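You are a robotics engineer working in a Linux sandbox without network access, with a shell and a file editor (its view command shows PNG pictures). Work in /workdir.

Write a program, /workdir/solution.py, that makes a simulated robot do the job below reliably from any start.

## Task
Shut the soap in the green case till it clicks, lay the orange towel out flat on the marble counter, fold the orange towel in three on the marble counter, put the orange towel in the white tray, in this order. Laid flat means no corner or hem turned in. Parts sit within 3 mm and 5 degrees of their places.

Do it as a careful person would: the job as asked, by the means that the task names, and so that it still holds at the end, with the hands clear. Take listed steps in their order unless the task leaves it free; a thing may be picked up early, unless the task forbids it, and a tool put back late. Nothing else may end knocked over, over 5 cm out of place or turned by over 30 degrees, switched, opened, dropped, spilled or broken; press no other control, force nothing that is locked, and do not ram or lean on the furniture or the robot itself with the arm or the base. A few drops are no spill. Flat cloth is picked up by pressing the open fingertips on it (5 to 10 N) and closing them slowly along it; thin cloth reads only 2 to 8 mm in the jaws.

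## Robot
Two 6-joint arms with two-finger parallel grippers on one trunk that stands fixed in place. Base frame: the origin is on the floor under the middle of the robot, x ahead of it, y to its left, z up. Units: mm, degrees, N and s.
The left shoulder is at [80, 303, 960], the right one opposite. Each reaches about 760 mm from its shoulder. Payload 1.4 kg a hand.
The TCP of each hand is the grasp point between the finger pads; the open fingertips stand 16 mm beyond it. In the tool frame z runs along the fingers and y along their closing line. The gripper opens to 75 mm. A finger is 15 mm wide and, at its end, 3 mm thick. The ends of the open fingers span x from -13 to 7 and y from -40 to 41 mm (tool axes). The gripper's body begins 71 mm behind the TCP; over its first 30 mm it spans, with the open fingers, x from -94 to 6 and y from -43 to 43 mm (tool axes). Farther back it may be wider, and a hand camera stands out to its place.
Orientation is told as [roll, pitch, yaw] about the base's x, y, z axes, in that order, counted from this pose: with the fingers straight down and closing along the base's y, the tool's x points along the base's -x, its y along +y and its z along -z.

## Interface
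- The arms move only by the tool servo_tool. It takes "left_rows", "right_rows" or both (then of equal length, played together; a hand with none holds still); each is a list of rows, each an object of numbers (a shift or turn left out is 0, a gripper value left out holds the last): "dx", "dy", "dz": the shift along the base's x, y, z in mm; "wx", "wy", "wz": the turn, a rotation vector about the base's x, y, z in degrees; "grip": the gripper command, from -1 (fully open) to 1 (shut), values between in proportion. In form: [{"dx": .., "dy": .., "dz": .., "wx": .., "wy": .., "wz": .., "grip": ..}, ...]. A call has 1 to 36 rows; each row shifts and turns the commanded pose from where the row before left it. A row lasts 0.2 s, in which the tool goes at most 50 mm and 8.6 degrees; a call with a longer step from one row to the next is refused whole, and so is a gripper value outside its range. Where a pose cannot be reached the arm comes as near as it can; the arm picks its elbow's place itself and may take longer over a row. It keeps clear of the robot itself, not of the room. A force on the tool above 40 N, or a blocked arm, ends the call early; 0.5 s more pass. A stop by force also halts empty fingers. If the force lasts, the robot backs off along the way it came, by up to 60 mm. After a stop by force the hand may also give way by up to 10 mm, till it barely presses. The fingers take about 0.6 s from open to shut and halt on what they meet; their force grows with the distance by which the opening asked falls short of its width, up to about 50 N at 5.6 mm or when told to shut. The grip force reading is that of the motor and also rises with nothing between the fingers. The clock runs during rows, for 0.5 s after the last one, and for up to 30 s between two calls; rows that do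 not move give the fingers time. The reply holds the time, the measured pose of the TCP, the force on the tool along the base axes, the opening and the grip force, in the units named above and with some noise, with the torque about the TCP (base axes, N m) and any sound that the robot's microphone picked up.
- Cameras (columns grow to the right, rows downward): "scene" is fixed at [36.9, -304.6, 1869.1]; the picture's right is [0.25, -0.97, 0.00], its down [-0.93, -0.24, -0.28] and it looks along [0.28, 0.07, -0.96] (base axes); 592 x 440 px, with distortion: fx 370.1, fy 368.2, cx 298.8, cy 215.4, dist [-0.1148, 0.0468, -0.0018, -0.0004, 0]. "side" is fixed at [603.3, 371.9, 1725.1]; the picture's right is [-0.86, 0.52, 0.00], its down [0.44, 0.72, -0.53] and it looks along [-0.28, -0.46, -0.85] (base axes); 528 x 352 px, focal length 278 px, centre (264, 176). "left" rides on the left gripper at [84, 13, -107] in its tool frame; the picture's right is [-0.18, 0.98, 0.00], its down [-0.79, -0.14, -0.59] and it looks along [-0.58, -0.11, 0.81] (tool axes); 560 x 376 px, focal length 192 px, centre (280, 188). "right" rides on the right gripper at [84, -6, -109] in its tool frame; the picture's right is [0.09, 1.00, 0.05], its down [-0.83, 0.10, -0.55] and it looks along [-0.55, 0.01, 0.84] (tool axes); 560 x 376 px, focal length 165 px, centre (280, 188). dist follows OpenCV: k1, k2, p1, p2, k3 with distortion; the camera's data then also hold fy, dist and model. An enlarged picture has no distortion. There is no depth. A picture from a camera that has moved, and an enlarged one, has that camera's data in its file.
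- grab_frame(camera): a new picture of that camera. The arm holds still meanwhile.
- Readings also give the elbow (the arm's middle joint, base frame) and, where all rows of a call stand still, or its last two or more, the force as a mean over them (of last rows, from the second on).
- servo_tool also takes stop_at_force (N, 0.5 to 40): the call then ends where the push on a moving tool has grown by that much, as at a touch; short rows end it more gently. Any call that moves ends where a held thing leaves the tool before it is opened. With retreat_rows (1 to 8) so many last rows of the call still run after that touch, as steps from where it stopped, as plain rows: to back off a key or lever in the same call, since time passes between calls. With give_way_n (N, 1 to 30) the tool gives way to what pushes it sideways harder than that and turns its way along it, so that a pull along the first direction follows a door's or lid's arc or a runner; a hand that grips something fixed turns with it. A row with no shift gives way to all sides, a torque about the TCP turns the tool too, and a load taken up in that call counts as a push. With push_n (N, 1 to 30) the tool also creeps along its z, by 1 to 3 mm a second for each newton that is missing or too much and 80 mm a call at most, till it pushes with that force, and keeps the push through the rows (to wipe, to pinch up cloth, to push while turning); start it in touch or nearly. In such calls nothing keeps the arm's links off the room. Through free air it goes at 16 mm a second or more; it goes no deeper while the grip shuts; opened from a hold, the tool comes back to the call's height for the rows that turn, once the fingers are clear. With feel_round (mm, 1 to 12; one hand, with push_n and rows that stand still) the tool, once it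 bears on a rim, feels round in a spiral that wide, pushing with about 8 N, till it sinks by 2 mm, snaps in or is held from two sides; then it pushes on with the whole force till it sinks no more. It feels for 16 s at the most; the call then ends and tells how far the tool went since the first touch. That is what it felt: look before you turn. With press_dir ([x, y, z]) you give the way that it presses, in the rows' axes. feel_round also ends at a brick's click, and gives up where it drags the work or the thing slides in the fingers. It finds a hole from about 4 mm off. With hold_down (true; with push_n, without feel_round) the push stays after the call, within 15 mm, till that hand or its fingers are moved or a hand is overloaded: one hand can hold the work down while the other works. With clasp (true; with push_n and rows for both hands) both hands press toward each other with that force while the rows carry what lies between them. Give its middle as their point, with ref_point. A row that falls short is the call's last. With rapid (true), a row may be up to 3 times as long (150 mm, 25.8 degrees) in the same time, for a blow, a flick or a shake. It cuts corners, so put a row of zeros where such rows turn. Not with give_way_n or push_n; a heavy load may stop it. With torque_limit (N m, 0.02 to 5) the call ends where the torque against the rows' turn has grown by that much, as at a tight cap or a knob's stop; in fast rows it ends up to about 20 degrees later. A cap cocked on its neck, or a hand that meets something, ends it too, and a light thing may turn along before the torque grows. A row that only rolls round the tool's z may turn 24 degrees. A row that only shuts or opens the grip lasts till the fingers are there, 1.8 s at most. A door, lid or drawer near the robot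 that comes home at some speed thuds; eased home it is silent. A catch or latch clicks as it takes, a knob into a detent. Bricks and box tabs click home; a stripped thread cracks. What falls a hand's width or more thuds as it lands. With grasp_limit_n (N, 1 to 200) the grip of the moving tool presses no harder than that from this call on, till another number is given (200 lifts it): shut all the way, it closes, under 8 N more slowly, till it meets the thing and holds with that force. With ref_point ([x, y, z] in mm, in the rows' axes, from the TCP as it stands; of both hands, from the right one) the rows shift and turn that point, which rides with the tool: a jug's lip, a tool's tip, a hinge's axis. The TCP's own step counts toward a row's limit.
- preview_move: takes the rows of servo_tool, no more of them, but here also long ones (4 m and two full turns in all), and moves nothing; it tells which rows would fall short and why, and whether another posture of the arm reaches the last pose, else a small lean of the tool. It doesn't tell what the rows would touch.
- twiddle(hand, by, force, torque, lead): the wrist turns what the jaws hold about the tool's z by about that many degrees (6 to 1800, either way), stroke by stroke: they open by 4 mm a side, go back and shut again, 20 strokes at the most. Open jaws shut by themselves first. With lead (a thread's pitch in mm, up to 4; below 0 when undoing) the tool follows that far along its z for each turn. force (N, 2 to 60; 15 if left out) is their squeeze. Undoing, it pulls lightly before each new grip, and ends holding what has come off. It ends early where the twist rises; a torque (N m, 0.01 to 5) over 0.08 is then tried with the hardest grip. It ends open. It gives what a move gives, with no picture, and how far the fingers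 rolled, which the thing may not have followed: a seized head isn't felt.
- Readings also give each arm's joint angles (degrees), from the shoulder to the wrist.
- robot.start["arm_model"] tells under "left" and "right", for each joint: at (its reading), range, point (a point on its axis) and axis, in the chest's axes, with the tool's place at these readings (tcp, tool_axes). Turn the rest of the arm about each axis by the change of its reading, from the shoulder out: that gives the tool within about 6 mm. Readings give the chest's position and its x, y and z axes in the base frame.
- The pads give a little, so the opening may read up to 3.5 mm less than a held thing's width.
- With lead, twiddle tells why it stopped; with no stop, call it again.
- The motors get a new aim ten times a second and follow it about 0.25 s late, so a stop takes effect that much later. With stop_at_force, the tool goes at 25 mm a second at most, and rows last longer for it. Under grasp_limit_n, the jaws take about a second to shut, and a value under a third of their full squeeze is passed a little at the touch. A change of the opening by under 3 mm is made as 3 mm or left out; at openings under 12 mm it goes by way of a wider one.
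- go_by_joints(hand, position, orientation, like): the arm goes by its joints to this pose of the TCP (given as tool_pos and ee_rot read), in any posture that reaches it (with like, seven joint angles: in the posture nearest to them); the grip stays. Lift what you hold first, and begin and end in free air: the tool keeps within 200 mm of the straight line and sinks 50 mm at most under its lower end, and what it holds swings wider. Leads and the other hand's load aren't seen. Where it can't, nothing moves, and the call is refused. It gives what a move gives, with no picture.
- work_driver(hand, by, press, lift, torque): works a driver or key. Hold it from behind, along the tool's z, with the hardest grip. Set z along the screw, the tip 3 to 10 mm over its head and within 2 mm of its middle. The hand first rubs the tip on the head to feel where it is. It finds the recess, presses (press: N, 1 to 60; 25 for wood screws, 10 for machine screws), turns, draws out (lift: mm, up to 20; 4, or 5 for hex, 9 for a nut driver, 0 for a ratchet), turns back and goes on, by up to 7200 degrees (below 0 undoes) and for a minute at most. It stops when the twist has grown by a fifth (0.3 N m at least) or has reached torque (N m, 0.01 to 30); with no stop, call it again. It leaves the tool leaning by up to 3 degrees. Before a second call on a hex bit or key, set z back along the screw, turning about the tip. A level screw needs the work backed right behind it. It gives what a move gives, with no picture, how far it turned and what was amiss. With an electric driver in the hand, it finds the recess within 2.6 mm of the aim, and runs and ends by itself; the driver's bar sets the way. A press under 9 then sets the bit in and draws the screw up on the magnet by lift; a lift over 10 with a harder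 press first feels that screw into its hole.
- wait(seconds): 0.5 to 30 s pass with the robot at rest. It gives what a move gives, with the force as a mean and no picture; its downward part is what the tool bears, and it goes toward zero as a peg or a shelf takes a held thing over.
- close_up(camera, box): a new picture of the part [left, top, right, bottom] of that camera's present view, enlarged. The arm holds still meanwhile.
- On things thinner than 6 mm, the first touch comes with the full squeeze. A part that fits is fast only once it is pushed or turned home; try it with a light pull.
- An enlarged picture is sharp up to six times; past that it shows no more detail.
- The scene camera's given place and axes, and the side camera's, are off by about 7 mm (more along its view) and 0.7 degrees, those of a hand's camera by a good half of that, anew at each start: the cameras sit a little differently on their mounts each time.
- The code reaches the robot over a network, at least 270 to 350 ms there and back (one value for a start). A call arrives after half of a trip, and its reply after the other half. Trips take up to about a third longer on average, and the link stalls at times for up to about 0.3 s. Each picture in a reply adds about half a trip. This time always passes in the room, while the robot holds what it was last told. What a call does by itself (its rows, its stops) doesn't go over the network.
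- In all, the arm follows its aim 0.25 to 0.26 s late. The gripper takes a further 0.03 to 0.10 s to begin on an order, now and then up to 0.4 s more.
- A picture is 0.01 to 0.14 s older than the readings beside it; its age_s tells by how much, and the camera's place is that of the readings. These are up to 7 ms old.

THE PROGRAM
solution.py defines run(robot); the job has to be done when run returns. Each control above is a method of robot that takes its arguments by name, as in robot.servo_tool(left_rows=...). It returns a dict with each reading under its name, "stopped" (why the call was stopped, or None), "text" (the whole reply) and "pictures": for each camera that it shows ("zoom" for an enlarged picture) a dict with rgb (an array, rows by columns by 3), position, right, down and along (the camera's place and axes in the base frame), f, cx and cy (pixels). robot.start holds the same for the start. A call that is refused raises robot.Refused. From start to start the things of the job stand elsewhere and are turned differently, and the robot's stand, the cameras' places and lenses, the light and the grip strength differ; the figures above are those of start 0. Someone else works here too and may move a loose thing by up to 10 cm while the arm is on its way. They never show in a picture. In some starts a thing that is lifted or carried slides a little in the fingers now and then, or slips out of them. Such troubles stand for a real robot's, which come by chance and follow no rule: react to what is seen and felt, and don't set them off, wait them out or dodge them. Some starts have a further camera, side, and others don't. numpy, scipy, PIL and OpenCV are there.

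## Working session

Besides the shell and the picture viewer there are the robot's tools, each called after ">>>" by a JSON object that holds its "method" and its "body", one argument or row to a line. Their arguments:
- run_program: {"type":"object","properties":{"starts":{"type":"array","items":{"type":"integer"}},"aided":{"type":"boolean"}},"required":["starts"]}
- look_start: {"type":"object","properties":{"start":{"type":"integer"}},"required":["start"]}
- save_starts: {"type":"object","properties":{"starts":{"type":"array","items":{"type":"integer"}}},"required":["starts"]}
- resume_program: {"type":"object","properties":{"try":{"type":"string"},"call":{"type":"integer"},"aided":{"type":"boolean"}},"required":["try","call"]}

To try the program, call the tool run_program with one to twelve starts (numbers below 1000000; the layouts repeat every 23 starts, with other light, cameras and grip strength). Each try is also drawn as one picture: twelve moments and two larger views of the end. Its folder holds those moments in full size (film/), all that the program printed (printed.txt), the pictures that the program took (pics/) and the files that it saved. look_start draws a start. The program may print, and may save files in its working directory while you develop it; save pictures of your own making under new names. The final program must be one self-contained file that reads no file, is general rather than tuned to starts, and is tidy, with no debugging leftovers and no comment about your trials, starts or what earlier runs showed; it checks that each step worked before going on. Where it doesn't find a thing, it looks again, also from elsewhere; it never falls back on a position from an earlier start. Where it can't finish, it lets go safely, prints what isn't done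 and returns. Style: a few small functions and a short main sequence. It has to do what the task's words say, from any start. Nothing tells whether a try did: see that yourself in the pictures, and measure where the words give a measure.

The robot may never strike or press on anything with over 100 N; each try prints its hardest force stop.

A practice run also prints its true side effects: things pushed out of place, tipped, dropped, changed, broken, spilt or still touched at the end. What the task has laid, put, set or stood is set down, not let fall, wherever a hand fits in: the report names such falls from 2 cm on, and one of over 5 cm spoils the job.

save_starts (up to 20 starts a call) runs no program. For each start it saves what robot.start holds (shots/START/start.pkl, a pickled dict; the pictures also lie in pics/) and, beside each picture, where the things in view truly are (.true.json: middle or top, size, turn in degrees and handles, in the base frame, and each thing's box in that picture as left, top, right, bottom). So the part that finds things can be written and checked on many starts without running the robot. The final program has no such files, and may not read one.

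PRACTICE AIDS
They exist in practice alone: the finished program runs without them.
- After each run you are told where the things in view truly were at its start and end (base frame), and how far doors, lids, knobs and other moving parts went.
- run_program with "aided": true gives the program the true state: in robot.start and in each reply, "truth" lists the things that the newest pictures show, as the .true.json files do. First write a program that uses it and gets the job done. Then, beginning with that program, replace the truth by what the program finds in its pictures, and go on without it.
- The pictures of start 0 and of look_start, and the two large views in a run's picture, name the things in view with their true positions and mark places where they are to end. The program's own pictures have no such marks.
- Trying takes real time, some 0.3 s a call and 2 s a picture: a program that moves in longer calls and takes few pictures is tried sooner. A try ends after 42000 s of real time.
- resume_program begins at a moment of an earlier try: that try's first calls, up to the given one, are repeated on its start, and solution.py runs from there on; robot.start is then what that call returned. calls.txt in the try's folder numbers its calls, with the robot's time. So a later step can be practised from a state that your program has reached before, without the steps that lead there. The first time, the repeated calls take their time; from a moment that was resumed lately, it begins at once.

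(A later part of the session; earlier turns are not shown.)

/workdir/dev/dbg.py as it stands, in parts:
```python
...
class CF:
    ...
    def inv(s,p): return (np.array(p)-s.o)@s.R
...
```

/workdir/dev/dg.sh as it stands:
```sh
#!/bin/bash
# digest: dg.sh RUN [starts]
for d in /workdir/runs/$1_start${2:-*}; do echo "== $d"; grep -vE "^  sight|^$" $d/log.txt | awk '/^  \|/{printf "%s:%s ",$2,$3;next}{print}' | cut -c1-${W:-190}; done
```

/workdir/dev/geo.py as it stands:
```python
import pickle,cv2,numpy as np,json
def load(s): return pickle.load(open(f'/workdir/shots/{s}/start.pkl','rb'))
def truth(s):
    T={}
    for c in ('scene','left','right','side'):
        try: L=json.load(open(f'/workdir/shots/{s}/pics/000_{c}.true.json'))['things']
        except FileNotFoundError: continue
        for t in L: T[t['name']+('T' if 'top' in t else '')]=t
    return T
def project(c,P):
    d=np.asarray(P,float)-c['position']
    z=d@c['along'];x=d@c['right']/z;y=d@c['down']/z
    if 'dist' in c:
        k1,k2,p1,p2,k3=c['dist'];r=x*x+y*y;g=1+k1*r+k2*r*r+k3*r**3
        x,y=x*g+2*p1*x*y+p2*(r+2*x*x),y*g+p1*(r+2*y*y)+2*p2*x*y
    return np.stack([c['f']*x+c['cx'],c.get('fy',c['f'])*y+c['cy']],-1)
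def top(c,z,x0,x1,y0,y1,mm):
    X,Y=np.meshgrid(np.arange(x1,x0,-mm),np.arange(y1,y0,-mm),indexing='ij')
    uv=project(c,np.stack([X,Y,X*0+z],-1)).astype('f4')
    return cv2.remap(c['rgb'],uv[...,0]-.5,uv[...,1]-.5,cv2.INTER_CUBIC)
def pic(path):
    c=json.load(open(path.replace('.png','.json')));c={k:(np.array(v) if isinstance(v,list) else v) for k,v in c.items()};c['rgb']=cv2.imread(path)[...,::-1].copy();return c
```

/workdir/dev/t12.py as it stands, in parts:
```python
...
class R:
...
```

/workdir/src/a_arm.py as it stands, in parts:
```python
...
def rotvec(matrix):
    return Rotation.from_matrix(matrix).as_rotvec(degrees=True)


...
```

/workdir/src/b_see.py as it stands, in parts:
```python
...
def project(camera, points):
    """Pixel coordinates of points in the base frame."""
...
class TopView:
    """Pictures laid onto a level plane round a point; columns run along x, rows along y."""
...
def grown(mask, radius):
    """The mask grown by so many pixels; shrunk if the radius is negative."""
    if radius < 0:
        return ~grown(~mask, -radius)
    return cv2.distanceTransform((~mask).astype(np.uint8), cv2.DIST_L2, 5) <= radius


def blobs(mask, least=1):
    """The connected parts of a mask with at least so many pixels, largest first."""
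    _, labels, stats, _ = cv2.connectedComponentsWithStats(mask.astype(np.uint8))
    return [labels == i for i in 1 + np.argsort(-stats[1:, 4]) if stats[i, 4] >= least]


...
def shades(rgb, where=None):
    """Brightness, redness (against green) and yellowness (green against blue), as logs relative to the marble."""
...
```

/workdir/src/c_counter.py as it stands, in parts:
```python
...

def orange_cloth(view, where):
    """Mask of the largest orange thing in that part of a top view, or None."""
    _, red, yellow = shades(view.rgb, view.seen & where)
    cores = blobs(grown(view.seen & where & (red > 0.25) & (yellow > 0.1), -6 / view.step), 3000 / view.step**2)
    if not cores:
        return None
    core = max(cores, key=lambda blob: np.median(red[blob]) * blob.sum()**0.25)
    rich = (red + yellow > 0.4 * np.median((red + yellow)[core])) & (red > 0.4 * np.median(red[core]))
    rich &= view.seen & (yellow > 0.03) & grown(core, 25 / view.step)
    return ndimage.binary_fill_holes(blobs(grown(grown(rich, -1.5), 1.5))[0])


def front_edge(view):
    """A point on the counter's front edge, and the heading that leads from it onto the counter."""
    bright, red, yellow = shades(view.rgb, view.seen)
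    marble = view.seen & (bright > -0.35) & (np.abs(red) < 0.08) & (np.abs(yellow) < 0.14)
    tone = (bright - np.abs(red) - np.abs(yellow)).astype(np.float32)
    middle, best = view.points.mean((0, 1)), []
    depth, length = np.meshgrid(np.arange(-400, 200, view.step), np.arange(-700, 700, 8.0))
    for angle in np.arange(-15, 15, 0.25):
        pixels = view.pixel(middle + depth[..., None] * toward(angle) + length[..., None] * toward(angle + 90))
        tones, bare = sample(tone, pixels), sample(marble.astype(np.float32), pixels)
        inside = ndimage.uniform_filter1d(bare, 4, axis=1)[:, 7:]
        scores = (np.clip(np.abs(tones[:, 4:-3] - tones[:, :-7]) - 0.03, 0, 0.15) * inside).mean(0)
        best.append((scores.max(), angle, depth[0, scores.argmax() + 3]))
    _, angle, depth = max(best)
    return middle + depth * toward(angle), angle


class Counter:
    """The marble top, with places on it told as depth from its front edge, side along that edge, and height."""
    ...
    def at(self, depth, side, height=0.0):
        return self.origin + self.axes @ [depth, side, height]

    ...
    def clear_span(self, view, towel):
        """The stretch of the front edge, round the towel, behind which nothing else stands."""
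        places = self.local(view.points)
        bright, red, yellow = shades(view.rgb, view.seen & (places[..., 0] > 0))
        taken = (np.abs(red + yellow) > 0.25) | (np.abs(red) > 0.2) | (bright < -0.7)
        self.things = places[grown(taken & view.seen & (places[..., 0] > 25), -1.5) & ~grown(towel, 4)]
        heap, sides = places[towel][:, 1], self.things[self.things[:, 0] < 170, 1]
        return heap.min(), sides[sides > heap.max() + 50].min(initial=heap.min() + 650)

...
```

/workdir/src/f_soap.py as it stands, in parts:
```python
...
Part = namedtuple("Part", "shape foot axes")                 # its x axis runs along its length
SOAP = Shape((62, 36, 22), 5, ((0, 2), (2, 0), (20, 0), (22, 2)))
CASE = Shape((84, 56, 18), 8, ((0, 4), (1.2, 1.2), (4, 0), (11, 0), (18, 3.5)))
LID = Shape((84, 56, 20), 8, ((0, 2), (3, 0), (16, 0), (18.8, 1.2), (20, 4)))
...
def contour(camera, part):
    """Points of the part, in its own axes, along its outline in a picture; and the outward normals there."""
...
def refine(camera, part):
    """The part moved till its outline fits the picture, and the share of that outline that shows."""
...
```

```bash
cd /workdir && dev/dg.sh 039 | sed -E 's/ +/ /g; s/\.0\b//g'
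```

```text
== /workdir/runs/039_start15
True [-2.5 6.3 2. ]
True [-8.1 -3.4 3.7]
 part 0.041 0.00 0.007
 part 0.050 0.98 0.007
 part 0.049 0.99 0.036
plan 5.5 right -35
plan 5.5 right -35
 no sight 21
 inspect soap [6.5 9.7 7.8] [ 2.2 -0.2 -0.8] 0.89
w 35.2
 inspect case [ 6.9 4.5 10.4] [ 0.2 -0.7 -1.7] 0.95
 inspect soap [-2.5 -7.8 -2.2] [-2.2 -0.6 -2.6] 0.89
 8 err [-2. -1. -4.] F [16.9, 8.1, -2.7] cake [-4.7 3.4 11. ] 1 3 case ([573, 49, 780], 0)
 down err [-1.3 0.4 -0.8] F [-0.3, 0.1, 2] cake [-2.1 2.4 7. ] 1 3 case ([573, 48, 781], 4)
 free err [-0.7 0.2 1. ] F [-6.8, -4.7, -1] cake [-2.5 3.3 7. ] 1 0 case ([573, 49, 780], 0)
 part 0.040 0.01 0.012
 part 0.051 0.45 0.093
 part 0.050 0.98 0.007
plan inf left 15
plan 2.5 right -35
 no sight 21
 pinch left at [287. 77.] yaw 72 lean 41 err [3.6 0.5 6.9] 5 part 0.040 0.01 0.012
 part 0.058 1.00 0.005
 part 0.051 0.45 0.093
plan inf left 15
 pinch left at [149. 30.] yaw 63 lean 15 err [11.1 -8.6 18.9] 8 part 0.040 0.02 0.010
 part 0.058 1.00 0.005
 part 0.051 0.46 0.094
plan inf left 15
plan 2 right -30
 no sight 37
 pinch left at [247. 77.] yaw 71 lean 30 err [10.9 -2.4 14.4] 3.7 part 0.040 0.02 0.010
 part 0.058 0.99 0.006
 part 0.051 0.46 0.093
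plan inf left 15
 pinch left at [124. 27.] yaw 62 lean 9 err [ 6.5 -5.4 17.5] 7.5 part 0.036 0.00 0.009
 part 0.058 0.99 0.006
 part 0.052 0.47 0.081
plan inf left 15
 pinch left at [126. 7.] yaw 60 lean 12 err [11.9 -6.6 18.1] 5.7 part 0.036 0.01 0.010
 part 0.058 0.99 0.006
 part 0.052 0.47 0.085
plan inf left 15
plan 1 right -20
 no sight 28
 pinch left at [215. 76.] yaw 70 lean 23 err [ 7.7 -1.4 14.1] 3.3 part 0.036 0.00 0.009
 part 0.057 0.99 0.006
 part 0.052 0.47 0.084
plan inf left 15
 pinch right at [93. -1.] yaw 122 lean 6 err [ 1.7 1.3 18. ] 6.1 part 0.037 0.01 0.011
 part 0.057 0.99 0.006
 part 0.053 0.47 0.103
plan inf left 15
Traceback (most recent call last):
 File "/workdir/dev/hooks.py", line 29, in run
 try: fn(robot)
 ~~^^^^^^^
 File "solution.py", line 22, in run
 C,H=setup(robot);shut_soap(C,H)
 ~~~~~~~~~^^^^^
 File "/workdir/src/f_soap.py", line 256, in shut_soap
 if not make_room(counter, hands, part, case, others):
 ~~~~~~~~~^^^^^^^^^^^^^^^^^^^^^^^^^^^^^^^^^^^^
 File "/workdir/src/f_soap.py", line 234, in make_room
 raise Failed("there is no room to get at the soap and its case")
a_arm.Failed: there is no room to get at the soap and its case
== /workdir/runs/039_start22
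True [-8.3 -3.6 7. ]
True [-7.7 -3.1 6.6]
 part 0.045 0.00 0.005
 part 0.055 0.98 0.037
 part 0.054 0.99 0.005
plan 0 left -10
plan 0 left -10
 inspect soap [ 1.3 -0.8 -0.6] [ 2. 0.4 -0.3] 0.94
w 35.5
 inspect case [-14.7 -3.4 16.8] [17.5 14. 7.4] 0.58
 inspect soap [0.4 0.4 3.2] [-0.5 -0.2 0.1] 0.9
 free err [-0.7 0.5 -0. ] F [-1.5, 0.4, -3.9] case ([554, 258, 786], 0)
 part 0.045 0.00 0.005
 part 0.055 0.98 0.037
 part 0.054 0.99 0.005
plan 0 left -10
plan 0 left -10
 inspect soap [ 1.3 -0.7 -1.1] [ 2.1 0.3 -0.4] 0.97
w 35.1
 inspect case [-14.2 -3.8 16.4] [17.4 13.8 7.4] 0.59
 inspect soap [0.7 1.9 0.8] [-0.6 0.2 0.1] 0.87
 free err [-0. -0.1 -0.6] F [3, 0.1, -4.1] case ([554, 258, 786], 0)
 part 0.045 0.00 0.005
 part 0.055 0.98 0.037
 part 0.054 0.99 0.005
plan 0 left -10
plan 0 left -10
 inspect soap [ 2. -0.1 -0.9] [ 2. 0.4 -0.3] 0.97
w 35.5
 inspect case [-13.6 -3.3 16.9] [17.6 13.7 7.6] 0.59
 inspect soap [ 0.3 -0.4 -1.5] [-0.5 0.3 0.2] 0.89
 free err [ 1.8 -0.1 0.9] F [-1.4, 0.6, -3] case ([554, 258, 786], 0)
 part 0.046 0.00 0.005
 part 0.055 0.98 0.037
 part 0.054 0.99 0.005
plan 0 left -10
plan 0 left -10
 inspect soap [ 1.9 0.6 -0.4] [ 1.9 0.5 -0.3] 0.93
w 35.1
 inspect case [-12.9 -3.1 16.9] [17.8 13.4 7.5] 0.59
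 inspect soap [ 0.3 -1.1 0.6] [-0.7 0.8 0.2] 0.91
 free err [ 2.4 -2.1 -1.6] F [-0.7, 0.3, -2.9] case ([554, 258, 786], 0)
 part 0.046 0.00 0.005
 part 0.055 0.98 0.037
 part 0.053 0.99 0.005
plan 0 left -10
plan 0 left -10
 inspect soap [ 1.6 0.2 -0.4] [ 2. 0.3 -0.4] 0.97
w 35.5
 inspect case [-13.5 -2.9 17. ] [17.7 13.6 7.6] 0.58
 inspect soap [-0.8 -1.6 0.3] [-0.6 0.3 0.5] 0.91
 free err [ 0.8 -0.5 -1.5] F [0.1, 0.6, -2.8] case ([554, 258, 786], 0)
 part 0.045 0.00 0.005
 part 0.054 0.98 0.037
 part 0.054 0.99 0.005
plan 0 left -10
plan 0 left -10
 inspect soap [ 1.8 0.5 -0.8] [ 2. 0.3 -0. ] 0.93
w 35.5
 inspect case [-13.9 -2.9 16.8] [17.6 13.8 7.5] 0.6
 inspect soap [0.3 0.7 3.8] [-0.7 0.3 0.2] 0.91
 free err [-0.4 0.1 0.4] F [-0.5, -0.1, -3.5] case ([554, 258, 786], 0)
 part 0.045 0.00 0.005
 part 0.054 0.98 0.037
 part 0.053 0.99 0.005
plan 0 left -10
plan 0 left -10
 inspect soap [ 1.4 0.6 -0.6] [1.9 0.3 0.3] 0.94
w 35.5
 inspect case [-14.2 -2.4 17.3] [17.5 13.6 7.6] 0.6
 inspect soap [ 0. -0.4 3.9] [-0.6 0.2 -0.1] 0.9
 free err [ 0.6 0.4 -0.8] F [-1.5, 1.4, -3.7] case ([554, 258, 786], 0)
 part 0.046 0.00 0.005
 part 0.055 0.98 0.037
 part 0.054 0.99 0.005
plan 0 left -10
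plan 0 left -10
 inspect soap [ 2.1 1.2 -0.3] [1.6 0.5 0.3] 0.93
w 35.5
 inspect case [-13.2 -1.4 17.3] [17.7 13.6 7.5] 0.59
 inspect soap [-0. -0.6 1.5] [-0.5 0.3 -0. ] 0.88
 free err [ 1.1 -0.4 0.2] F [0, -0.6, -2.7] case ([554, 258, 786], 0)
 part 0.045 0.00 0.005
 part 0.054 0.98 0.037
 part 0.054 0.99 0.005
plan 0 left -10
plan 0 left -10
 inspect soap [ 1.9 0.4 -0.8] [1.9 0.4 0.3] 0.95
w 35.1
 inspect case [-13.7 -3.6 16.9] [17.8 13.7 7.6] 0.59
 inspect soap [ 0.3 -1. 1.2] [-0.7 0. 0.1] 0.89
 free err [-0.2 -1. -0.7] F [-4.8, 1.7, -2.7] case ([554, 258, 786], 0)
 part 0.045 0.00 0.005
 part 0.054 0.98 0.037
 part 0.054 0.99 0.005
plan 0 left -10
plan 0 left -10
 inspect soap [ 2.2 0.5 -0.6] [1.9 0.6 0.4] 0.93
w 35.5
 inspect case [-14. -2.7 16.6] [17.6 13.6 7.6] 0.58
 inspect soap [ 0.1 -0.6 3.7] [-0.9 0.2 0.2] 0.91
 free err [-0.8 -0.6 -0.4] F [-1.3, 1.2, -3.3] case ([554, 258, 786], 0)
 part 0.045 0.00 0.005
 part 0.054 0.98 0.037
 part 0.054 0.99 0.005
plan 0 left -10
plan 0 left -10
 inspect soap [ 1.4 -0.5 -0.6] [2.1 0.3 0.9] 0.95
w 35.1
 inspect case [-14.3 -3.3 17.2] [17.4 14.1 7.4] 0.59
 inspect soap [0. 0.1 2.5] [-0.6 0.4 0. ] 0.89
 free err [ 0.6 -0.7 -0.3] F [0.7, 0.3, -3.5] case ([554, 258, 786], 0)
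 part 0.044 0.00 0.005
 part 0.054 0.98 0.037
 part 0.054 0.99 0.005
plan 0 left -10
plan 0 left -10
 inspect soap [ 1.8 0.1 -0.3] [1.9 0.3 0.9] 0.95
w 35.5
 inspect case [-14. -3.6 17.2] [17.7 13.9 7.4] 0.59
 inspect soap [ 0.5 -0.7 1.4] [-0.6 0.3 0.2] 0.88
 free err [ 0.1 -0. 0.4] F [-1.9, 0.5, -3.1] case ([554, 258, 786], 0)
 part 0.044 0.00 0.005
 part 0.054 0.98 0.037
 part 0.054 0.99 0.005
plan 0 left -10
plan 0 left -10
 inspect soap [ 2.1 -0.4 -0.5] [1.8 0.4 1.2] 0.94
w 35.5
 inspect case [-13.9 -3.2 17.1] [17.7 13.9 7.5] 0.58
 inspect soap [0.5 0.3 2.8] [-0.7 0.3 -0.2] 0.91
 free err [-0.5 -0.9 0.2] F [-0.7, 0.7, -4] case ([554, 258, 786], 0)
 part 0.042 0.00 0.005
 part 0.054 0.98 0.037
 part 0.053 0.99 0.005
plan 0 left -10
plan 0 left -10
 inspect soap [ 1.9 0.3 -0.7] [1.7 0.1 0.9] 0.97
w 35.1
 inspect case [-14.2 -3.4 17.3] [17.8 13.9 7.5] 0.6
 inspect soap [0.2 0.4 1.3] [-0.7 0.3 -0.1] 0.89
 free err [ 0.2 -0.9 0.3] F [1.1, -0.4, -4] case ([554, 258, 786], 0)
Traceback (most recent call last):
 File "/workdir/dev/hooks.py", line 29, in run
 try: fn(robot)
 ~~^^^^^^^
 File "solution.py", line 22, in run
 C,H=setup(robot);shut_soap(C,H)
 ~~~~~~~~~^^^^^
 File "/workdir/src/f_soap.py", line 260, in shut_soap
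 raise Failed("the lid does not click shut")
a_arm.Failed: the lid does not click shut
== /workdir/runs/039_start26
stopped: ["left hand out of reach, approached as far as the arm can: row 18 (row 18: the arm would meet the robot's body; short by 5 mm and 0 degrees)"]
stopped: ["left hand out of reach, approached as far as the arm can: row 18 (row 18: the arm would meet the robot's body; short by 5 mm and 0 degrees)"]
False [0. 0. 0.]
 no sight None
stopped: stopped in row 13 (left hand): the force on the tool passed its limit at 40 []
False [0. 0. 0.]
 no sight 36
 part 0.024 0.00 0.005
 part 0.001 0.04 0.062
 part 0.000 nan nan
 part 0.024 0.00 0.005
 part 0.001 0.04 0.062
 part 0.000 nan nan
 part 0.022 0.00 0.006
 part 0.000 0.01 0.020
 part 0.000 nan nan
Traceback (most recent call last):
 File "/workdir/dev/hooks.py", line 29, in run
 try: fn(robot)
 ~~^^^^^^^
 File "solution.py", line 22, in run
 C,H=setup(robot);shut_soap(C,H)
 ~~~~~~~~~^^^^^
 File "/workdir/src/f_soap.py", line 250, in shut_soap
 raise Failed("the soap, its case or its lid is not in sight")
a_arm.Failed: the soap, its case or its lid is not in sight
```

```bash
cd /workdir && cat > dev/pick.py <<'E'
import sys,cv2,numpy as np,glob
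# pick.py height cols files...
h=int(sys.argv[1]);c=int(sys.argv[2]);ims=[cv2.imread(f) for a in sys.argv[3:] for f in sorted(glob.glob(a))];ims=[cv2.resize(i,(i.shape[1]*h//i.shape[0],h),interpolation=cv2.INTER_AREA) for i in ims]
rows=[np.hstack(ims[i:i+c]) for i in range(0,len(ims),c)];w=max(r.shape[1] for r in rows)
cv2.imwrite('/workdir/v/a.png',np.vstack([np.pad(r,((0,0),(0,w-r.shape[1]),(0,0))) for r in rows]))
E
ls runs/039_start26/pics | head -30 | tr '\n' ' '; cat runs/039_start26/calls.txt | cut -c1-100 | head -16; python dev/pick.py 330 4 runs/039_start22/d03.png 'runs/039_start26/pics/003_scene.png' runs/039_start26/d01.png $(ls runs/039_start15/d*.png | tail -1); python -c "
import pickle;print(pickle.load(open('runs/039_start26/cal.pkl','rb'))[:6])" | tr -s ' \n' | cut -c1-200
```

```text
000_left.json 000_left.png 000_right.json 000_right.png 000_scene.json 000_scene.png 000_side.json 000_side.png 004_scene.json 004_scene.png 005_zoom.json 005_zoom.png 006_zoom.json 006_zoom.png 010_zoom.json 010_zoom.png 011_left.json 011_left.png 016_zoom.json 016_zoom.png 017_right.json 017_right.png 022_zoom.json 022_zoom.png 023_zoom.json 023_zoom.png 024_scene.json 024_scene.png 025_zoom.json 025_zoom.png 1 0.9 s servo_tool
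2 5.4 s servo_tool
3 5.8 s grab_frame
4 6.6 s close_up
5 7.2 s close_up
6 15.6 s servo_tool
7 20.1 s servo_tool
8 20.4 s close_up
9 21.0 s grab_frame
10 24.5 s servo_tool
11 28.2 s servo_tool
12 28.6 s close_up
13 29.1 s grab_frame
14 33.1 s servo_tool
15 41.2 s servo_tool
16 42.7 s servo_tool
((np.float64(-884.3078062163943), np.float64(-512.3044032873005)), np.float64(-742.3044032873005), np.float64(235.0), array([[ 349.02371101, -912.79428732, 0. ],
 [ 352.02025616, -912.9382217 , 0. ],
 [ 355.01680132, -913.08215609, 0. ],
 ...,
 [ 398.87613983, 937.94522308, 0. ],
 [ 401.87268499, 937.80128869, 0. ],
 [ 404.86923014, 937.65735431, 0. ]], shape=(10911, 3)), array([425.58406779, -6.00240338, 765. ]), np.float64(2.75))
```

View /workdir/v/a.png

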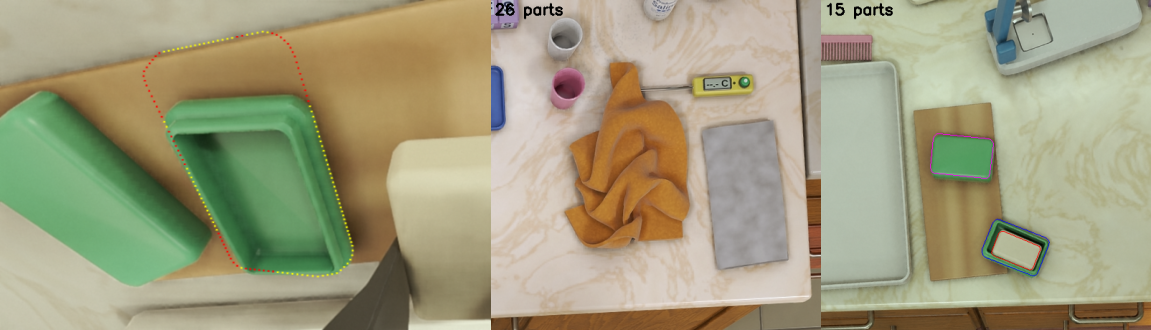

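```bash
cd /workdir && cat > dev/t19.py <<'E'
import sys,glob; sys.path[:0]=['/workdir/dev','/workdir/src']
from f_soap import *
from geo import pic
c=pic('runs/039_start26/pics/004_scene.png');v=TopView([500, 0, 765], (420, 1000), 3).add(c);o,y=front_edge(v);w=((v.points-o)@rot(UP*y))[...,0]>0
b,red,yellow=shades(v.rgb,v.seen&w)
for k in blobs(grown(v.seen & w & (red > 0.25) & (yellow > 0.1), -2), 333): print(v.points[k].mean(0),k.sum()*9,np.median(red[k]),np.median(yellow[k]),np.median(b[k]))
cv2.imwrite('v/a.png',c['rgb'][...,::-1])
E
python dev/t19.py
```

```text
[ 637.6 -431.6  765. ] 25371 0.3661909 0.7111454 -0.2287898
[ 565.2 -768.8  765. ] 14805 0.44099092 0.512537 -0.47464132
```

View /workdir/v/a.png

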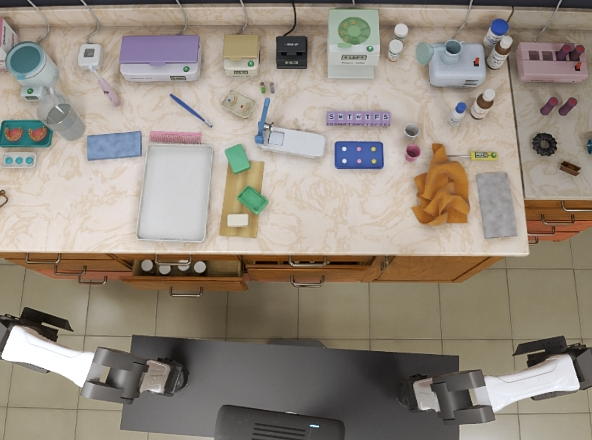

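```bash
cd /workdir && cat > dev/t19.py <<'E'
import sys,glob; sys.path[:0]=['/workdir/dev','/workdir/src']
from f_soap import *
from geo import pic,load,truth
def scenes():
    out={s:load(s)['pictures']['scene'] for s in sorted(int(d.split('/')[-1]) for d in glob.glob('/workdir/shots/*'))}
    for f in sorted(glob.glob('/workdir/runs/0[1-9]*_start*/pics/00[234]_scene.png')):
        if int(f[14:17])>=14 and int(f[14:17]) not in(30,31,32,33,34,35): out[int(f.split('start')[1].split('/')[0])]=dict(pic(f),parked=1)
    return out
if __name__=='__main__':
  np.set_printoptions(precision=2);A={'towel':[],'board':[],'other':[]}
  for s,c in scenes().items():
    T=truth(s);v=TopView([500, 0, 765], (420, 1000), 3).add(c);o,y=front_edge(v);w=((v.points-o)@rot(UP*y))[...,0]>0
    b,red,yellow=shades(v.rgb,v.seen&w);marble=w&(b>-.5)&(abs(red+yellow)<.2)
    for k in blobs(grown(v.seen & w & (red > 0.12) & (yellow > 0.1)&(red+yellow>.45), -2), 333):
        p=v.points[k].mean(0);n=next((n for n,m in(('towel','orange towel'),('board','soap board')) if m in T and np.linalg.norm(p-T[m]['centre'])<110),'other')
        A[n].append([k.sum()*.009,np.median(red[k]),np.median(yellow[k]),np.median((red+yellow)[k]),np.median(b[k]),marble[grown(k,10)&~grown(k,5)].mean()])
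  for n,a in A.items(): print(n,len(a));print(np.percentile(a,[0,10,50,90,100],axis=0))
E
python dev/t19.py
```

```text
towel 40
[[22.46  0.29  0.3   0.75 -0.27  0.75]
 [25.52  0.35  0.43  0.81 -0.24  0.81]
 [27.31  0.42  0.56  0.99 -0.15  0.93]
 [29.7   0.5   0.71  1.12 -0.04  0.99]
 [31.68  0.55  0.84  1.28  0.05  1.  ]]
board 0Traceback (most recent call last):
  File "/workdir/dev/t19.py", line 17, in <module>
    for n,a in A.items(): print(n,len(a));print(np.percentile(a,[0,10,50,90,100],axis=0))
                                                ~~~~~~~~~~~~~^^^^^^^^^^^^^^^^^^^^^^^^^^^
    return _quantile_unchecked(
        a, q, axis, out, overwrite_input, method, keepdims, weights)
    return _ureduce(a,
                    func=_quantile_ureduce_func,
    ...<5 lines>...
                    overwrite_input=overwrite_input,
                    method=method)
    r = func(a, **kwargs)
    result = _quantile(arr,
                       quantiles=q,
    ...<2 lines>...
                       out=out,
                       weights=wgt)
    slices_having_nans = np.isnan(arr[-1, ...])
                                  ~~~^^^^^^^^^
IndexError: index -1 is out of bounds for axis 0 with size 0
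```

>>> {"method": "save_starts", "body": {
  "starts": [40,41,42,43,44,45,46,47,48,49,50,51,52,53,54,55,56,57,58,59]
}}

```text
shots/40: start.pkl, pics/000_scene.true.json, pics/000_right.true.json, pics/000_left.true.json, pics/000_side.true.json
shots/41: start.pkl, pics/000_scene.true.json, pics/000_right.true.json, pics/000_left.true.json, pics/000_side.true.json
shots/42: start.pkl, pics/000_scene.true.json, pics/000_right.true.json, pics/000_left.true.json, pics/000_side.true.json
shots/43: start.pkl, pics/000_scene.true.json, pics/000_right.true.json, pics/000_left.true.json, pics/000_side.true.json
shots/44: start.pkl, pics/000_scene.true.json, pics/000_right.true.json, pics/000_left.true.json, pics/000_side.true.json
shots/45: start.pkl, pics/000_scene.true.json, pics/000_right.true.json, pics/000_left.true.json, pics/000_side.true.json
shots/46: start.pkl, pics/000_scene.true.json, pics/000_right.true.json, pics/000_left.true.json, pics/000_side.true.json
shots/47: start.pkl, pics/000_scene.true.json, pics/000_right.true.json, pics/000_left.true.json, pics/000_side.true.json
shots/48: start.pkl, pics/000_scene.true.json, pics/000_right.true.json, pics/000_left.true.json, pics/000_side.true.json
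shots/49: start.pkl, pics/000_scene.true.json, pics/000_right.true.json, pics/000_left.true.json, pics/000_side.true.json
shots/50: start.pkl, pics/000_scene.true.json, pics/000_right.true.json, pics/000_left.true.json, pics/000_side.true.json
shots/51: start.pkl, pics/000_scene.true.json, pics/000_right.true.json, pics/000_left.true.json, pics/000_side.true.json
shots/52: start.pkl, pics/000_scene.true.json, pics/000_right.true.json, pics/000_left.true.json, pics/000_side.true.json
shots/53: start.pkl, pics/000_scene.true.json, pics/000_right.true.json, pics/000_left.true.json, pics/000_side.true.json
shots/54: start.pkl, pics/000_scene.true.json, pics/000_right.true.json, pics/000_left.true.json, pics/000_side.true.json
shots/55: start.pkl, pics/000_scene.true.json, pics/000_right.true.json, pics/000_left.true.json, pics/000_side.true.json
shots/56: start.pkl, pics/000_scene.true.json, pics/000_right.true.json, pics/000_left.true.json, pics/000_side.true.json
shots/57: start.pkl, pics/000_scene.true.json, pics/000_right.true.json, pics/000_left.true.json, pics/000_side.true.json
shots/58: start.pkl, pics/000_scene.true.json, pics/000_right.true.json, pics/000_left.true.json, pics/000_side.true.json
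shots/59: start.pkl, pics/000_scene.true.json, pics/000_right.true.json, pics/000_left.true.json, pics/000_side.true.json
```

```bash
cd /workdir && sed -i 's/print(np.percentile(a,\[0,10,50,90,100\],axis=0))/a and print(np.percentile(a,[0,50,100],axis=0))/' dev/t19.py && python dev/t19.py
```

```text
towel 60
[[21.87  0.29  0.3   0.73 -0.31  0.6 ]
 [27.7   0.43  0.57  0.99 -0.16  0.93]
 [31.73  0.55  0.84  1.28  0.05  1.  ]]
board 0
other 29
[[ 3.05  0.22  0.23  0.55 -0.5   0.08]
 [ 8.32  0.36  0.49  0.85 -0.28  0.68]
 [24.35  0.46  0.74  1.15 -0.06  0.99]]
```

```bash
cd /workdir && python - <<'E'
s=open('dev/t19.py').read()
s=s.replace("        A[n].append(","        import dbg;q=dbg.CF(T).inv(p);n='board' if abs(q[1]+20)<70 and abs(q[0])<150 else n\n        A[n].append(")
s=s.replace("  for n,a in A.items()","        if n=='other': print(s,q[:2].round(),np.array(A[n][-1]))\n  for n,a in A.items()")
open('dev/t19.py','w').write(s)
E
python dev/t19.py
```

```text
0 [ -78. -924.] [ 8.44  0.46  0.41  0.87 -0.21  0.81]
2 [ -28. -951.] [ 7.55  0.39  0.48  0.88 -0.5   0.67]
3 [ -48. -926.] [ 7.41  0.31  0.33  0.62 -0.3   0.93]
4 [ -20. -929.] [ 3.09  0.22  0.44  0.67 -0.2   0.5 ]
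7 [    1. -1009.] [ 9.66  0.43  0.51  0.94 -0.38  0.49]
8 [  -9. -980.] [ 9.93  0.32  0.33  0.65 -0.18  0.73]
10 [  -31. -1018.] [17.22  0.39  0.41  0.79 -0.39  0.68]
14 [  -28. -1000.] [ 3.81  0.36  0.54  0.9  -0.35  0.74]
15 [  -7. -995.] [ 8.54  0.39  0.49  0.87 -0.39  0.59]
17 [ -38. -973.] [19.41  0.42  0.65  1.08 -0.12  0.54]
19 [ -11. -977.] [11.46  0.33  0.38  0.73 -0.22  0.95]
22 [ -36. -956.] [ 6.63  0.36  0.49  0.86 -0.24  0.61]
24 [ -23. -977.] [ 7.22  0.26  0.48  0.76 -0.28  0.86]
26 [ -62. -979.] [16.96  0.43  0.56  0.99 -0.48  0.74]
30 [ 69. 972.] [ 5.26  0.36  0.23  0.55 -0.3   0.08]
32 [ -19. -950.] [ 5.13  0.29  0.51  0.82 -0.06  0.85]
33 [  -24. -1047.] [10.12  0.39  0.47  0.86 -0.38  0.61]
35 [ -45. -996.] [18.51  0.45  0.4   0.85 -0.17  0.49]
36 [ -31. -959.] [ 8.32  0.29  0.53  0.81 -0.25  0.79]
37 [ -20. -969.] [ 5.6   0.24  0.37  0.6  -0.08  0.68]
38 [ -28. -968.] [ 7.53  0.4   0.6   1.02 -0.35  0.56]
39 [ -49. -994.] [11.29  0.28  0.4   0.67 -0.14  0.71]
43 [ -41. -885.] [ 3.05  0.34  0.67  0.98 -0.34  0.58]
44 [ -11. -964.] [13.23  0.29  0.53  0.84 -0.2   0.91]
46 [ -14. -922.] [ 3.24  0.27  0.51  0.78 -0.17  0.71]
51 [   -6. -1027.] [ 4.68  0.42  0.31  0.73 -0.48  0.96]
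57 [ -26. -998.] [24.35  0.39  0.63  1.03 -0.24  0.99]
58 [   -5. -1051.] [ 5.06  0.44  0.55  0.99 -0.46  0.63]
59 [ -53. -995.] [23.5   0.41  0.74  1.15 -0.36  0.51]
towel 60
[[21.87  0.29  0.3   0.73 -0.31  0.6 ]
 [27.7   0.43  0.57  0.99 -0.16  0.93]
 [31.73  0.55  0.84  1.28  0.05  1.  ]]
board 0
other 29
[[ 3.05  0.22  0.23  0.55 -0.5   0.08]
 [ 8.32  0.36  0.49  0.85 -0.28  0.68]
 [24.35  0.46  0.74  1.15 -0.06  0.99]]
```

```bash
cd /workdir && cat > dev/t20.py <<'E'
from t19 import *
import dbg
np.set_printoptions(precision=2);A=[]
for s,c in scenes().items():
    T=truth(s);F=dbg.CF(T);v=TopView(F(0,-300),(150,450),3).add(c);b,r,y=shades(v.rgb,v.seen);P=F.inv(v.points)
    k=grown((abs(P[...,1]+20)<60)&(abs(P[...,0])<120)&(r+y>.22)&(r>-.03)&(b>-.6),-1.5);t=grown((abs(P[...,1]+575)<100)&(r+y>.55),-2)
    if k.sum()>150: A.append([np.median(x[m]) for m in(k,t) for x in(r,r+y)])
A=np.array(A);print(len(A));print(np.percentile(np.c_[A,A[:,:2]/A[:,2:]],[0,10,50,90,100],axis=0))
E
cd dev && python t20.py
```

```text
60
[[0.05 0.28 0.29 0.73 0.1  0.26]
 [0.08 0.29 0.35 0.82 0.17 0.29]
 [0.11 0.35 0.43 0.98 0.24 0.36]
 [0.14 0.43 0.5  1.14 0.32 0.44]
 [0.18 0.53 0.55 1.28 0.38 0.58]]
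```

```bash
cd /workdir && python - <<'E'
s=open('src/c_counter.py').read()
a=s.index('def orange_cloth');b=s.index('def front_edge')
s=s[:a]+'''def orange_cloth(view, where):
    """Mask of the large orange thing near the middle of a top view, or None."""
    _, red, yellow = shades(view.rgb, view.seen & where)
    warm, remote = red + yellow, 300 + np.linalg.norm(view.points - view.points.mean((0, 1)), axis=-1)
    cores = blobs(grown(view.seen & where & (red > 0.21) & (warm > 0.58), -5 / view.step), 8000 / view.step**2)
    if not cores:
        return None
    core = max(cores, key=lambda blob: np.sum(remote[blob]**-2))
    rich = (warm > 0.45 * np.median(warm[core])) & (red > 0.5 * np.median(red[core]))
    rich &= view.seen & (yellow > 0.03) & grown(core, 25 / view.step)
    return ndimage.binary_fill_holes(blobs(grown(grown(rich, -1.5), 1.5))[0])


'''+s[b:]
s=s.replace("taken = (np.abs(red + yellow) > 0.25) | (np.abs(red) > 0.2) | (bright < -0.7)","taken = (np.abs(red + yellow) > 0.17) | (np.abs(red) > 0.15) | (bright < -0.7)")
s=s.replace("places[grown(taken & view.seen & (places[..., 0] > 25), -1.5) & ~grown(towel, 4)]","places[grown(grown(taken & view.seen & (places[..., 0] > 20) & ~grown(towel, 4), -3), 3)]")
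open('src/c_counter.py','w').write(s)
E
cat > dev/t20.py <<'E'
from t19 import *
from t12 import R
import dbg
for s,c in scenes().items():
    T=truth(s);F=dbg.CF(T)
    try: C=Counter(R(c))
    except Failed as e: print(s,e);continue
    print(s,*[int(F.inv(C.at(0,y))[1]) for y in C.span],int(F.inv(C.at(0,C.middle))[0]),int(C.far),end=' | ')
E
cat > dev/t21.py <<'E'
import sys,glob,pickle; sys.path[:0]=['/workdir/dev','/workdir/src']
from f_soap import *
import dbg,hooks
def lf(f):
    cam,pose,size,foot,axes=pickle.load(open(f,'rb'));return cam,Part({22:SOAP,18:CASE,20:LID}[size[2]],foot,axes)
if __name__=='__main__':
  ims=[]
  for f in sys.argv[1:]:
    cam,p=lf(f);q,sh=refine(cam,p);im=hooks.S['fit'];cv2.polylines(im,[project(cam,p.foot+contour(cam,p)[0]@p.axes.T).astype('i4')],True,(0,0,255));ims.append(cv2.resize(im,(im.shape[1]*280//im.shape[0],280)));print(f[5:],q.foot-p.foot,rotvec(q.axes@p.axes.T),round(sh,2))
  cv2.imwrite('/workdir/v/a.png',np.hstack(ims)[...,::-1])
E
cd dev && python t20.py; cd ..; echo; python dev/t21.py runs/039_start22/fit03.pkl runs/039_start15/fit0[234].pkl
```

```text
0 -689 -362 -174 235 | 1 -693 -79 -154 235 | 2 -674 -102 -160 249 | 3 -689 -469 -176 235 | 4 -650 -388 -166 256 | 5 -662 -95 -161 235 | 6 -683 -101 -150 239 | 7 -688 -466 -140 235 | 8 -681 -70 -148 235 | 9 -645 -91 -159 260 | 10 -667 -438 -152 235 | 11 -658 -105 -157 235 | 12 -668 -67 -161 255 | 13 -667 -85 -148 235 | 14 -703 -62 -171 235 | 15 -705 -111 -141 260 | 16 -679 -364 -166 235 | 17 -706 -419 -146 235 | 18 -708 -300 -154 235 | 19 -694 -440 -150 235 | 20 -702 -119 -154 247 | 21 -636 -74 -161 259 | 22 -640 -65 -167 235 | 23 -669 -445 -170 235 | 24 -698 -359 -160 235 | 25 -670 -101 -154 245 | 26 -716 -114 -166 251 | 27 -654 -83 -163 235 | 28 -638 -350 -150 255 | 29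 -702 -106 -172 242 | 30 -682 -358 -127 260 | 31 -684 -80 -156 235 | 32 -646 -422 -168 235 | 33 -654 -446 -169 235 | 34 -664 -430 -170 260 | 35 -680 -279 -158 250 | 36 -687 -444 -165 235 | 37 -693 -466 -173 235 | 38 -686 -455 -163 235 | 39 -708 -432 -180 235 | 40 -701 -80 -155 235 | 41 -703 -78 -168 260 | 42 -722 -479 -146 235 | 43 -682 -328 -169 235 | 44 -643 -428 -141 235 | 45 -641 -70 -157 235 | 46 -693 -416 -157 260 | 47 -695 -386 -167 235 | 48 -682 -117 -157 244 | 49 -710 -486 -161 235 | 50 -651 -436 -152 235 | 51 -650 -395 -161 258 | 52 -691 -110 -155 239 | 53 -679 -460 -147 260 | 54 -698 -360 -177 235 | 55 -648 -426 -141 235 | 56 -674 -104 -173 235 | 57 -661 -382 -145 235 | 58 -679 -67 -157 250 | 59 -675 -392 -150 235 | 
039_start22/fit03.pkl [-14.7  -3.4  16.8] [17.5 14.   7.4] 0.58
039_start15/fit02.pkl [6.5 9.7 7.8] [ 2.2 -0.2 -0.8] 0.89
039_start15/fit03.pkl [ 6.9  4.5 10.4] [ 0.2 -0.7 -1.7] 0.95
039_start15/fit04.pkl [-2.5 -7.8 -2.2] [-2.2 -0.6 -2.6] 0.89
```

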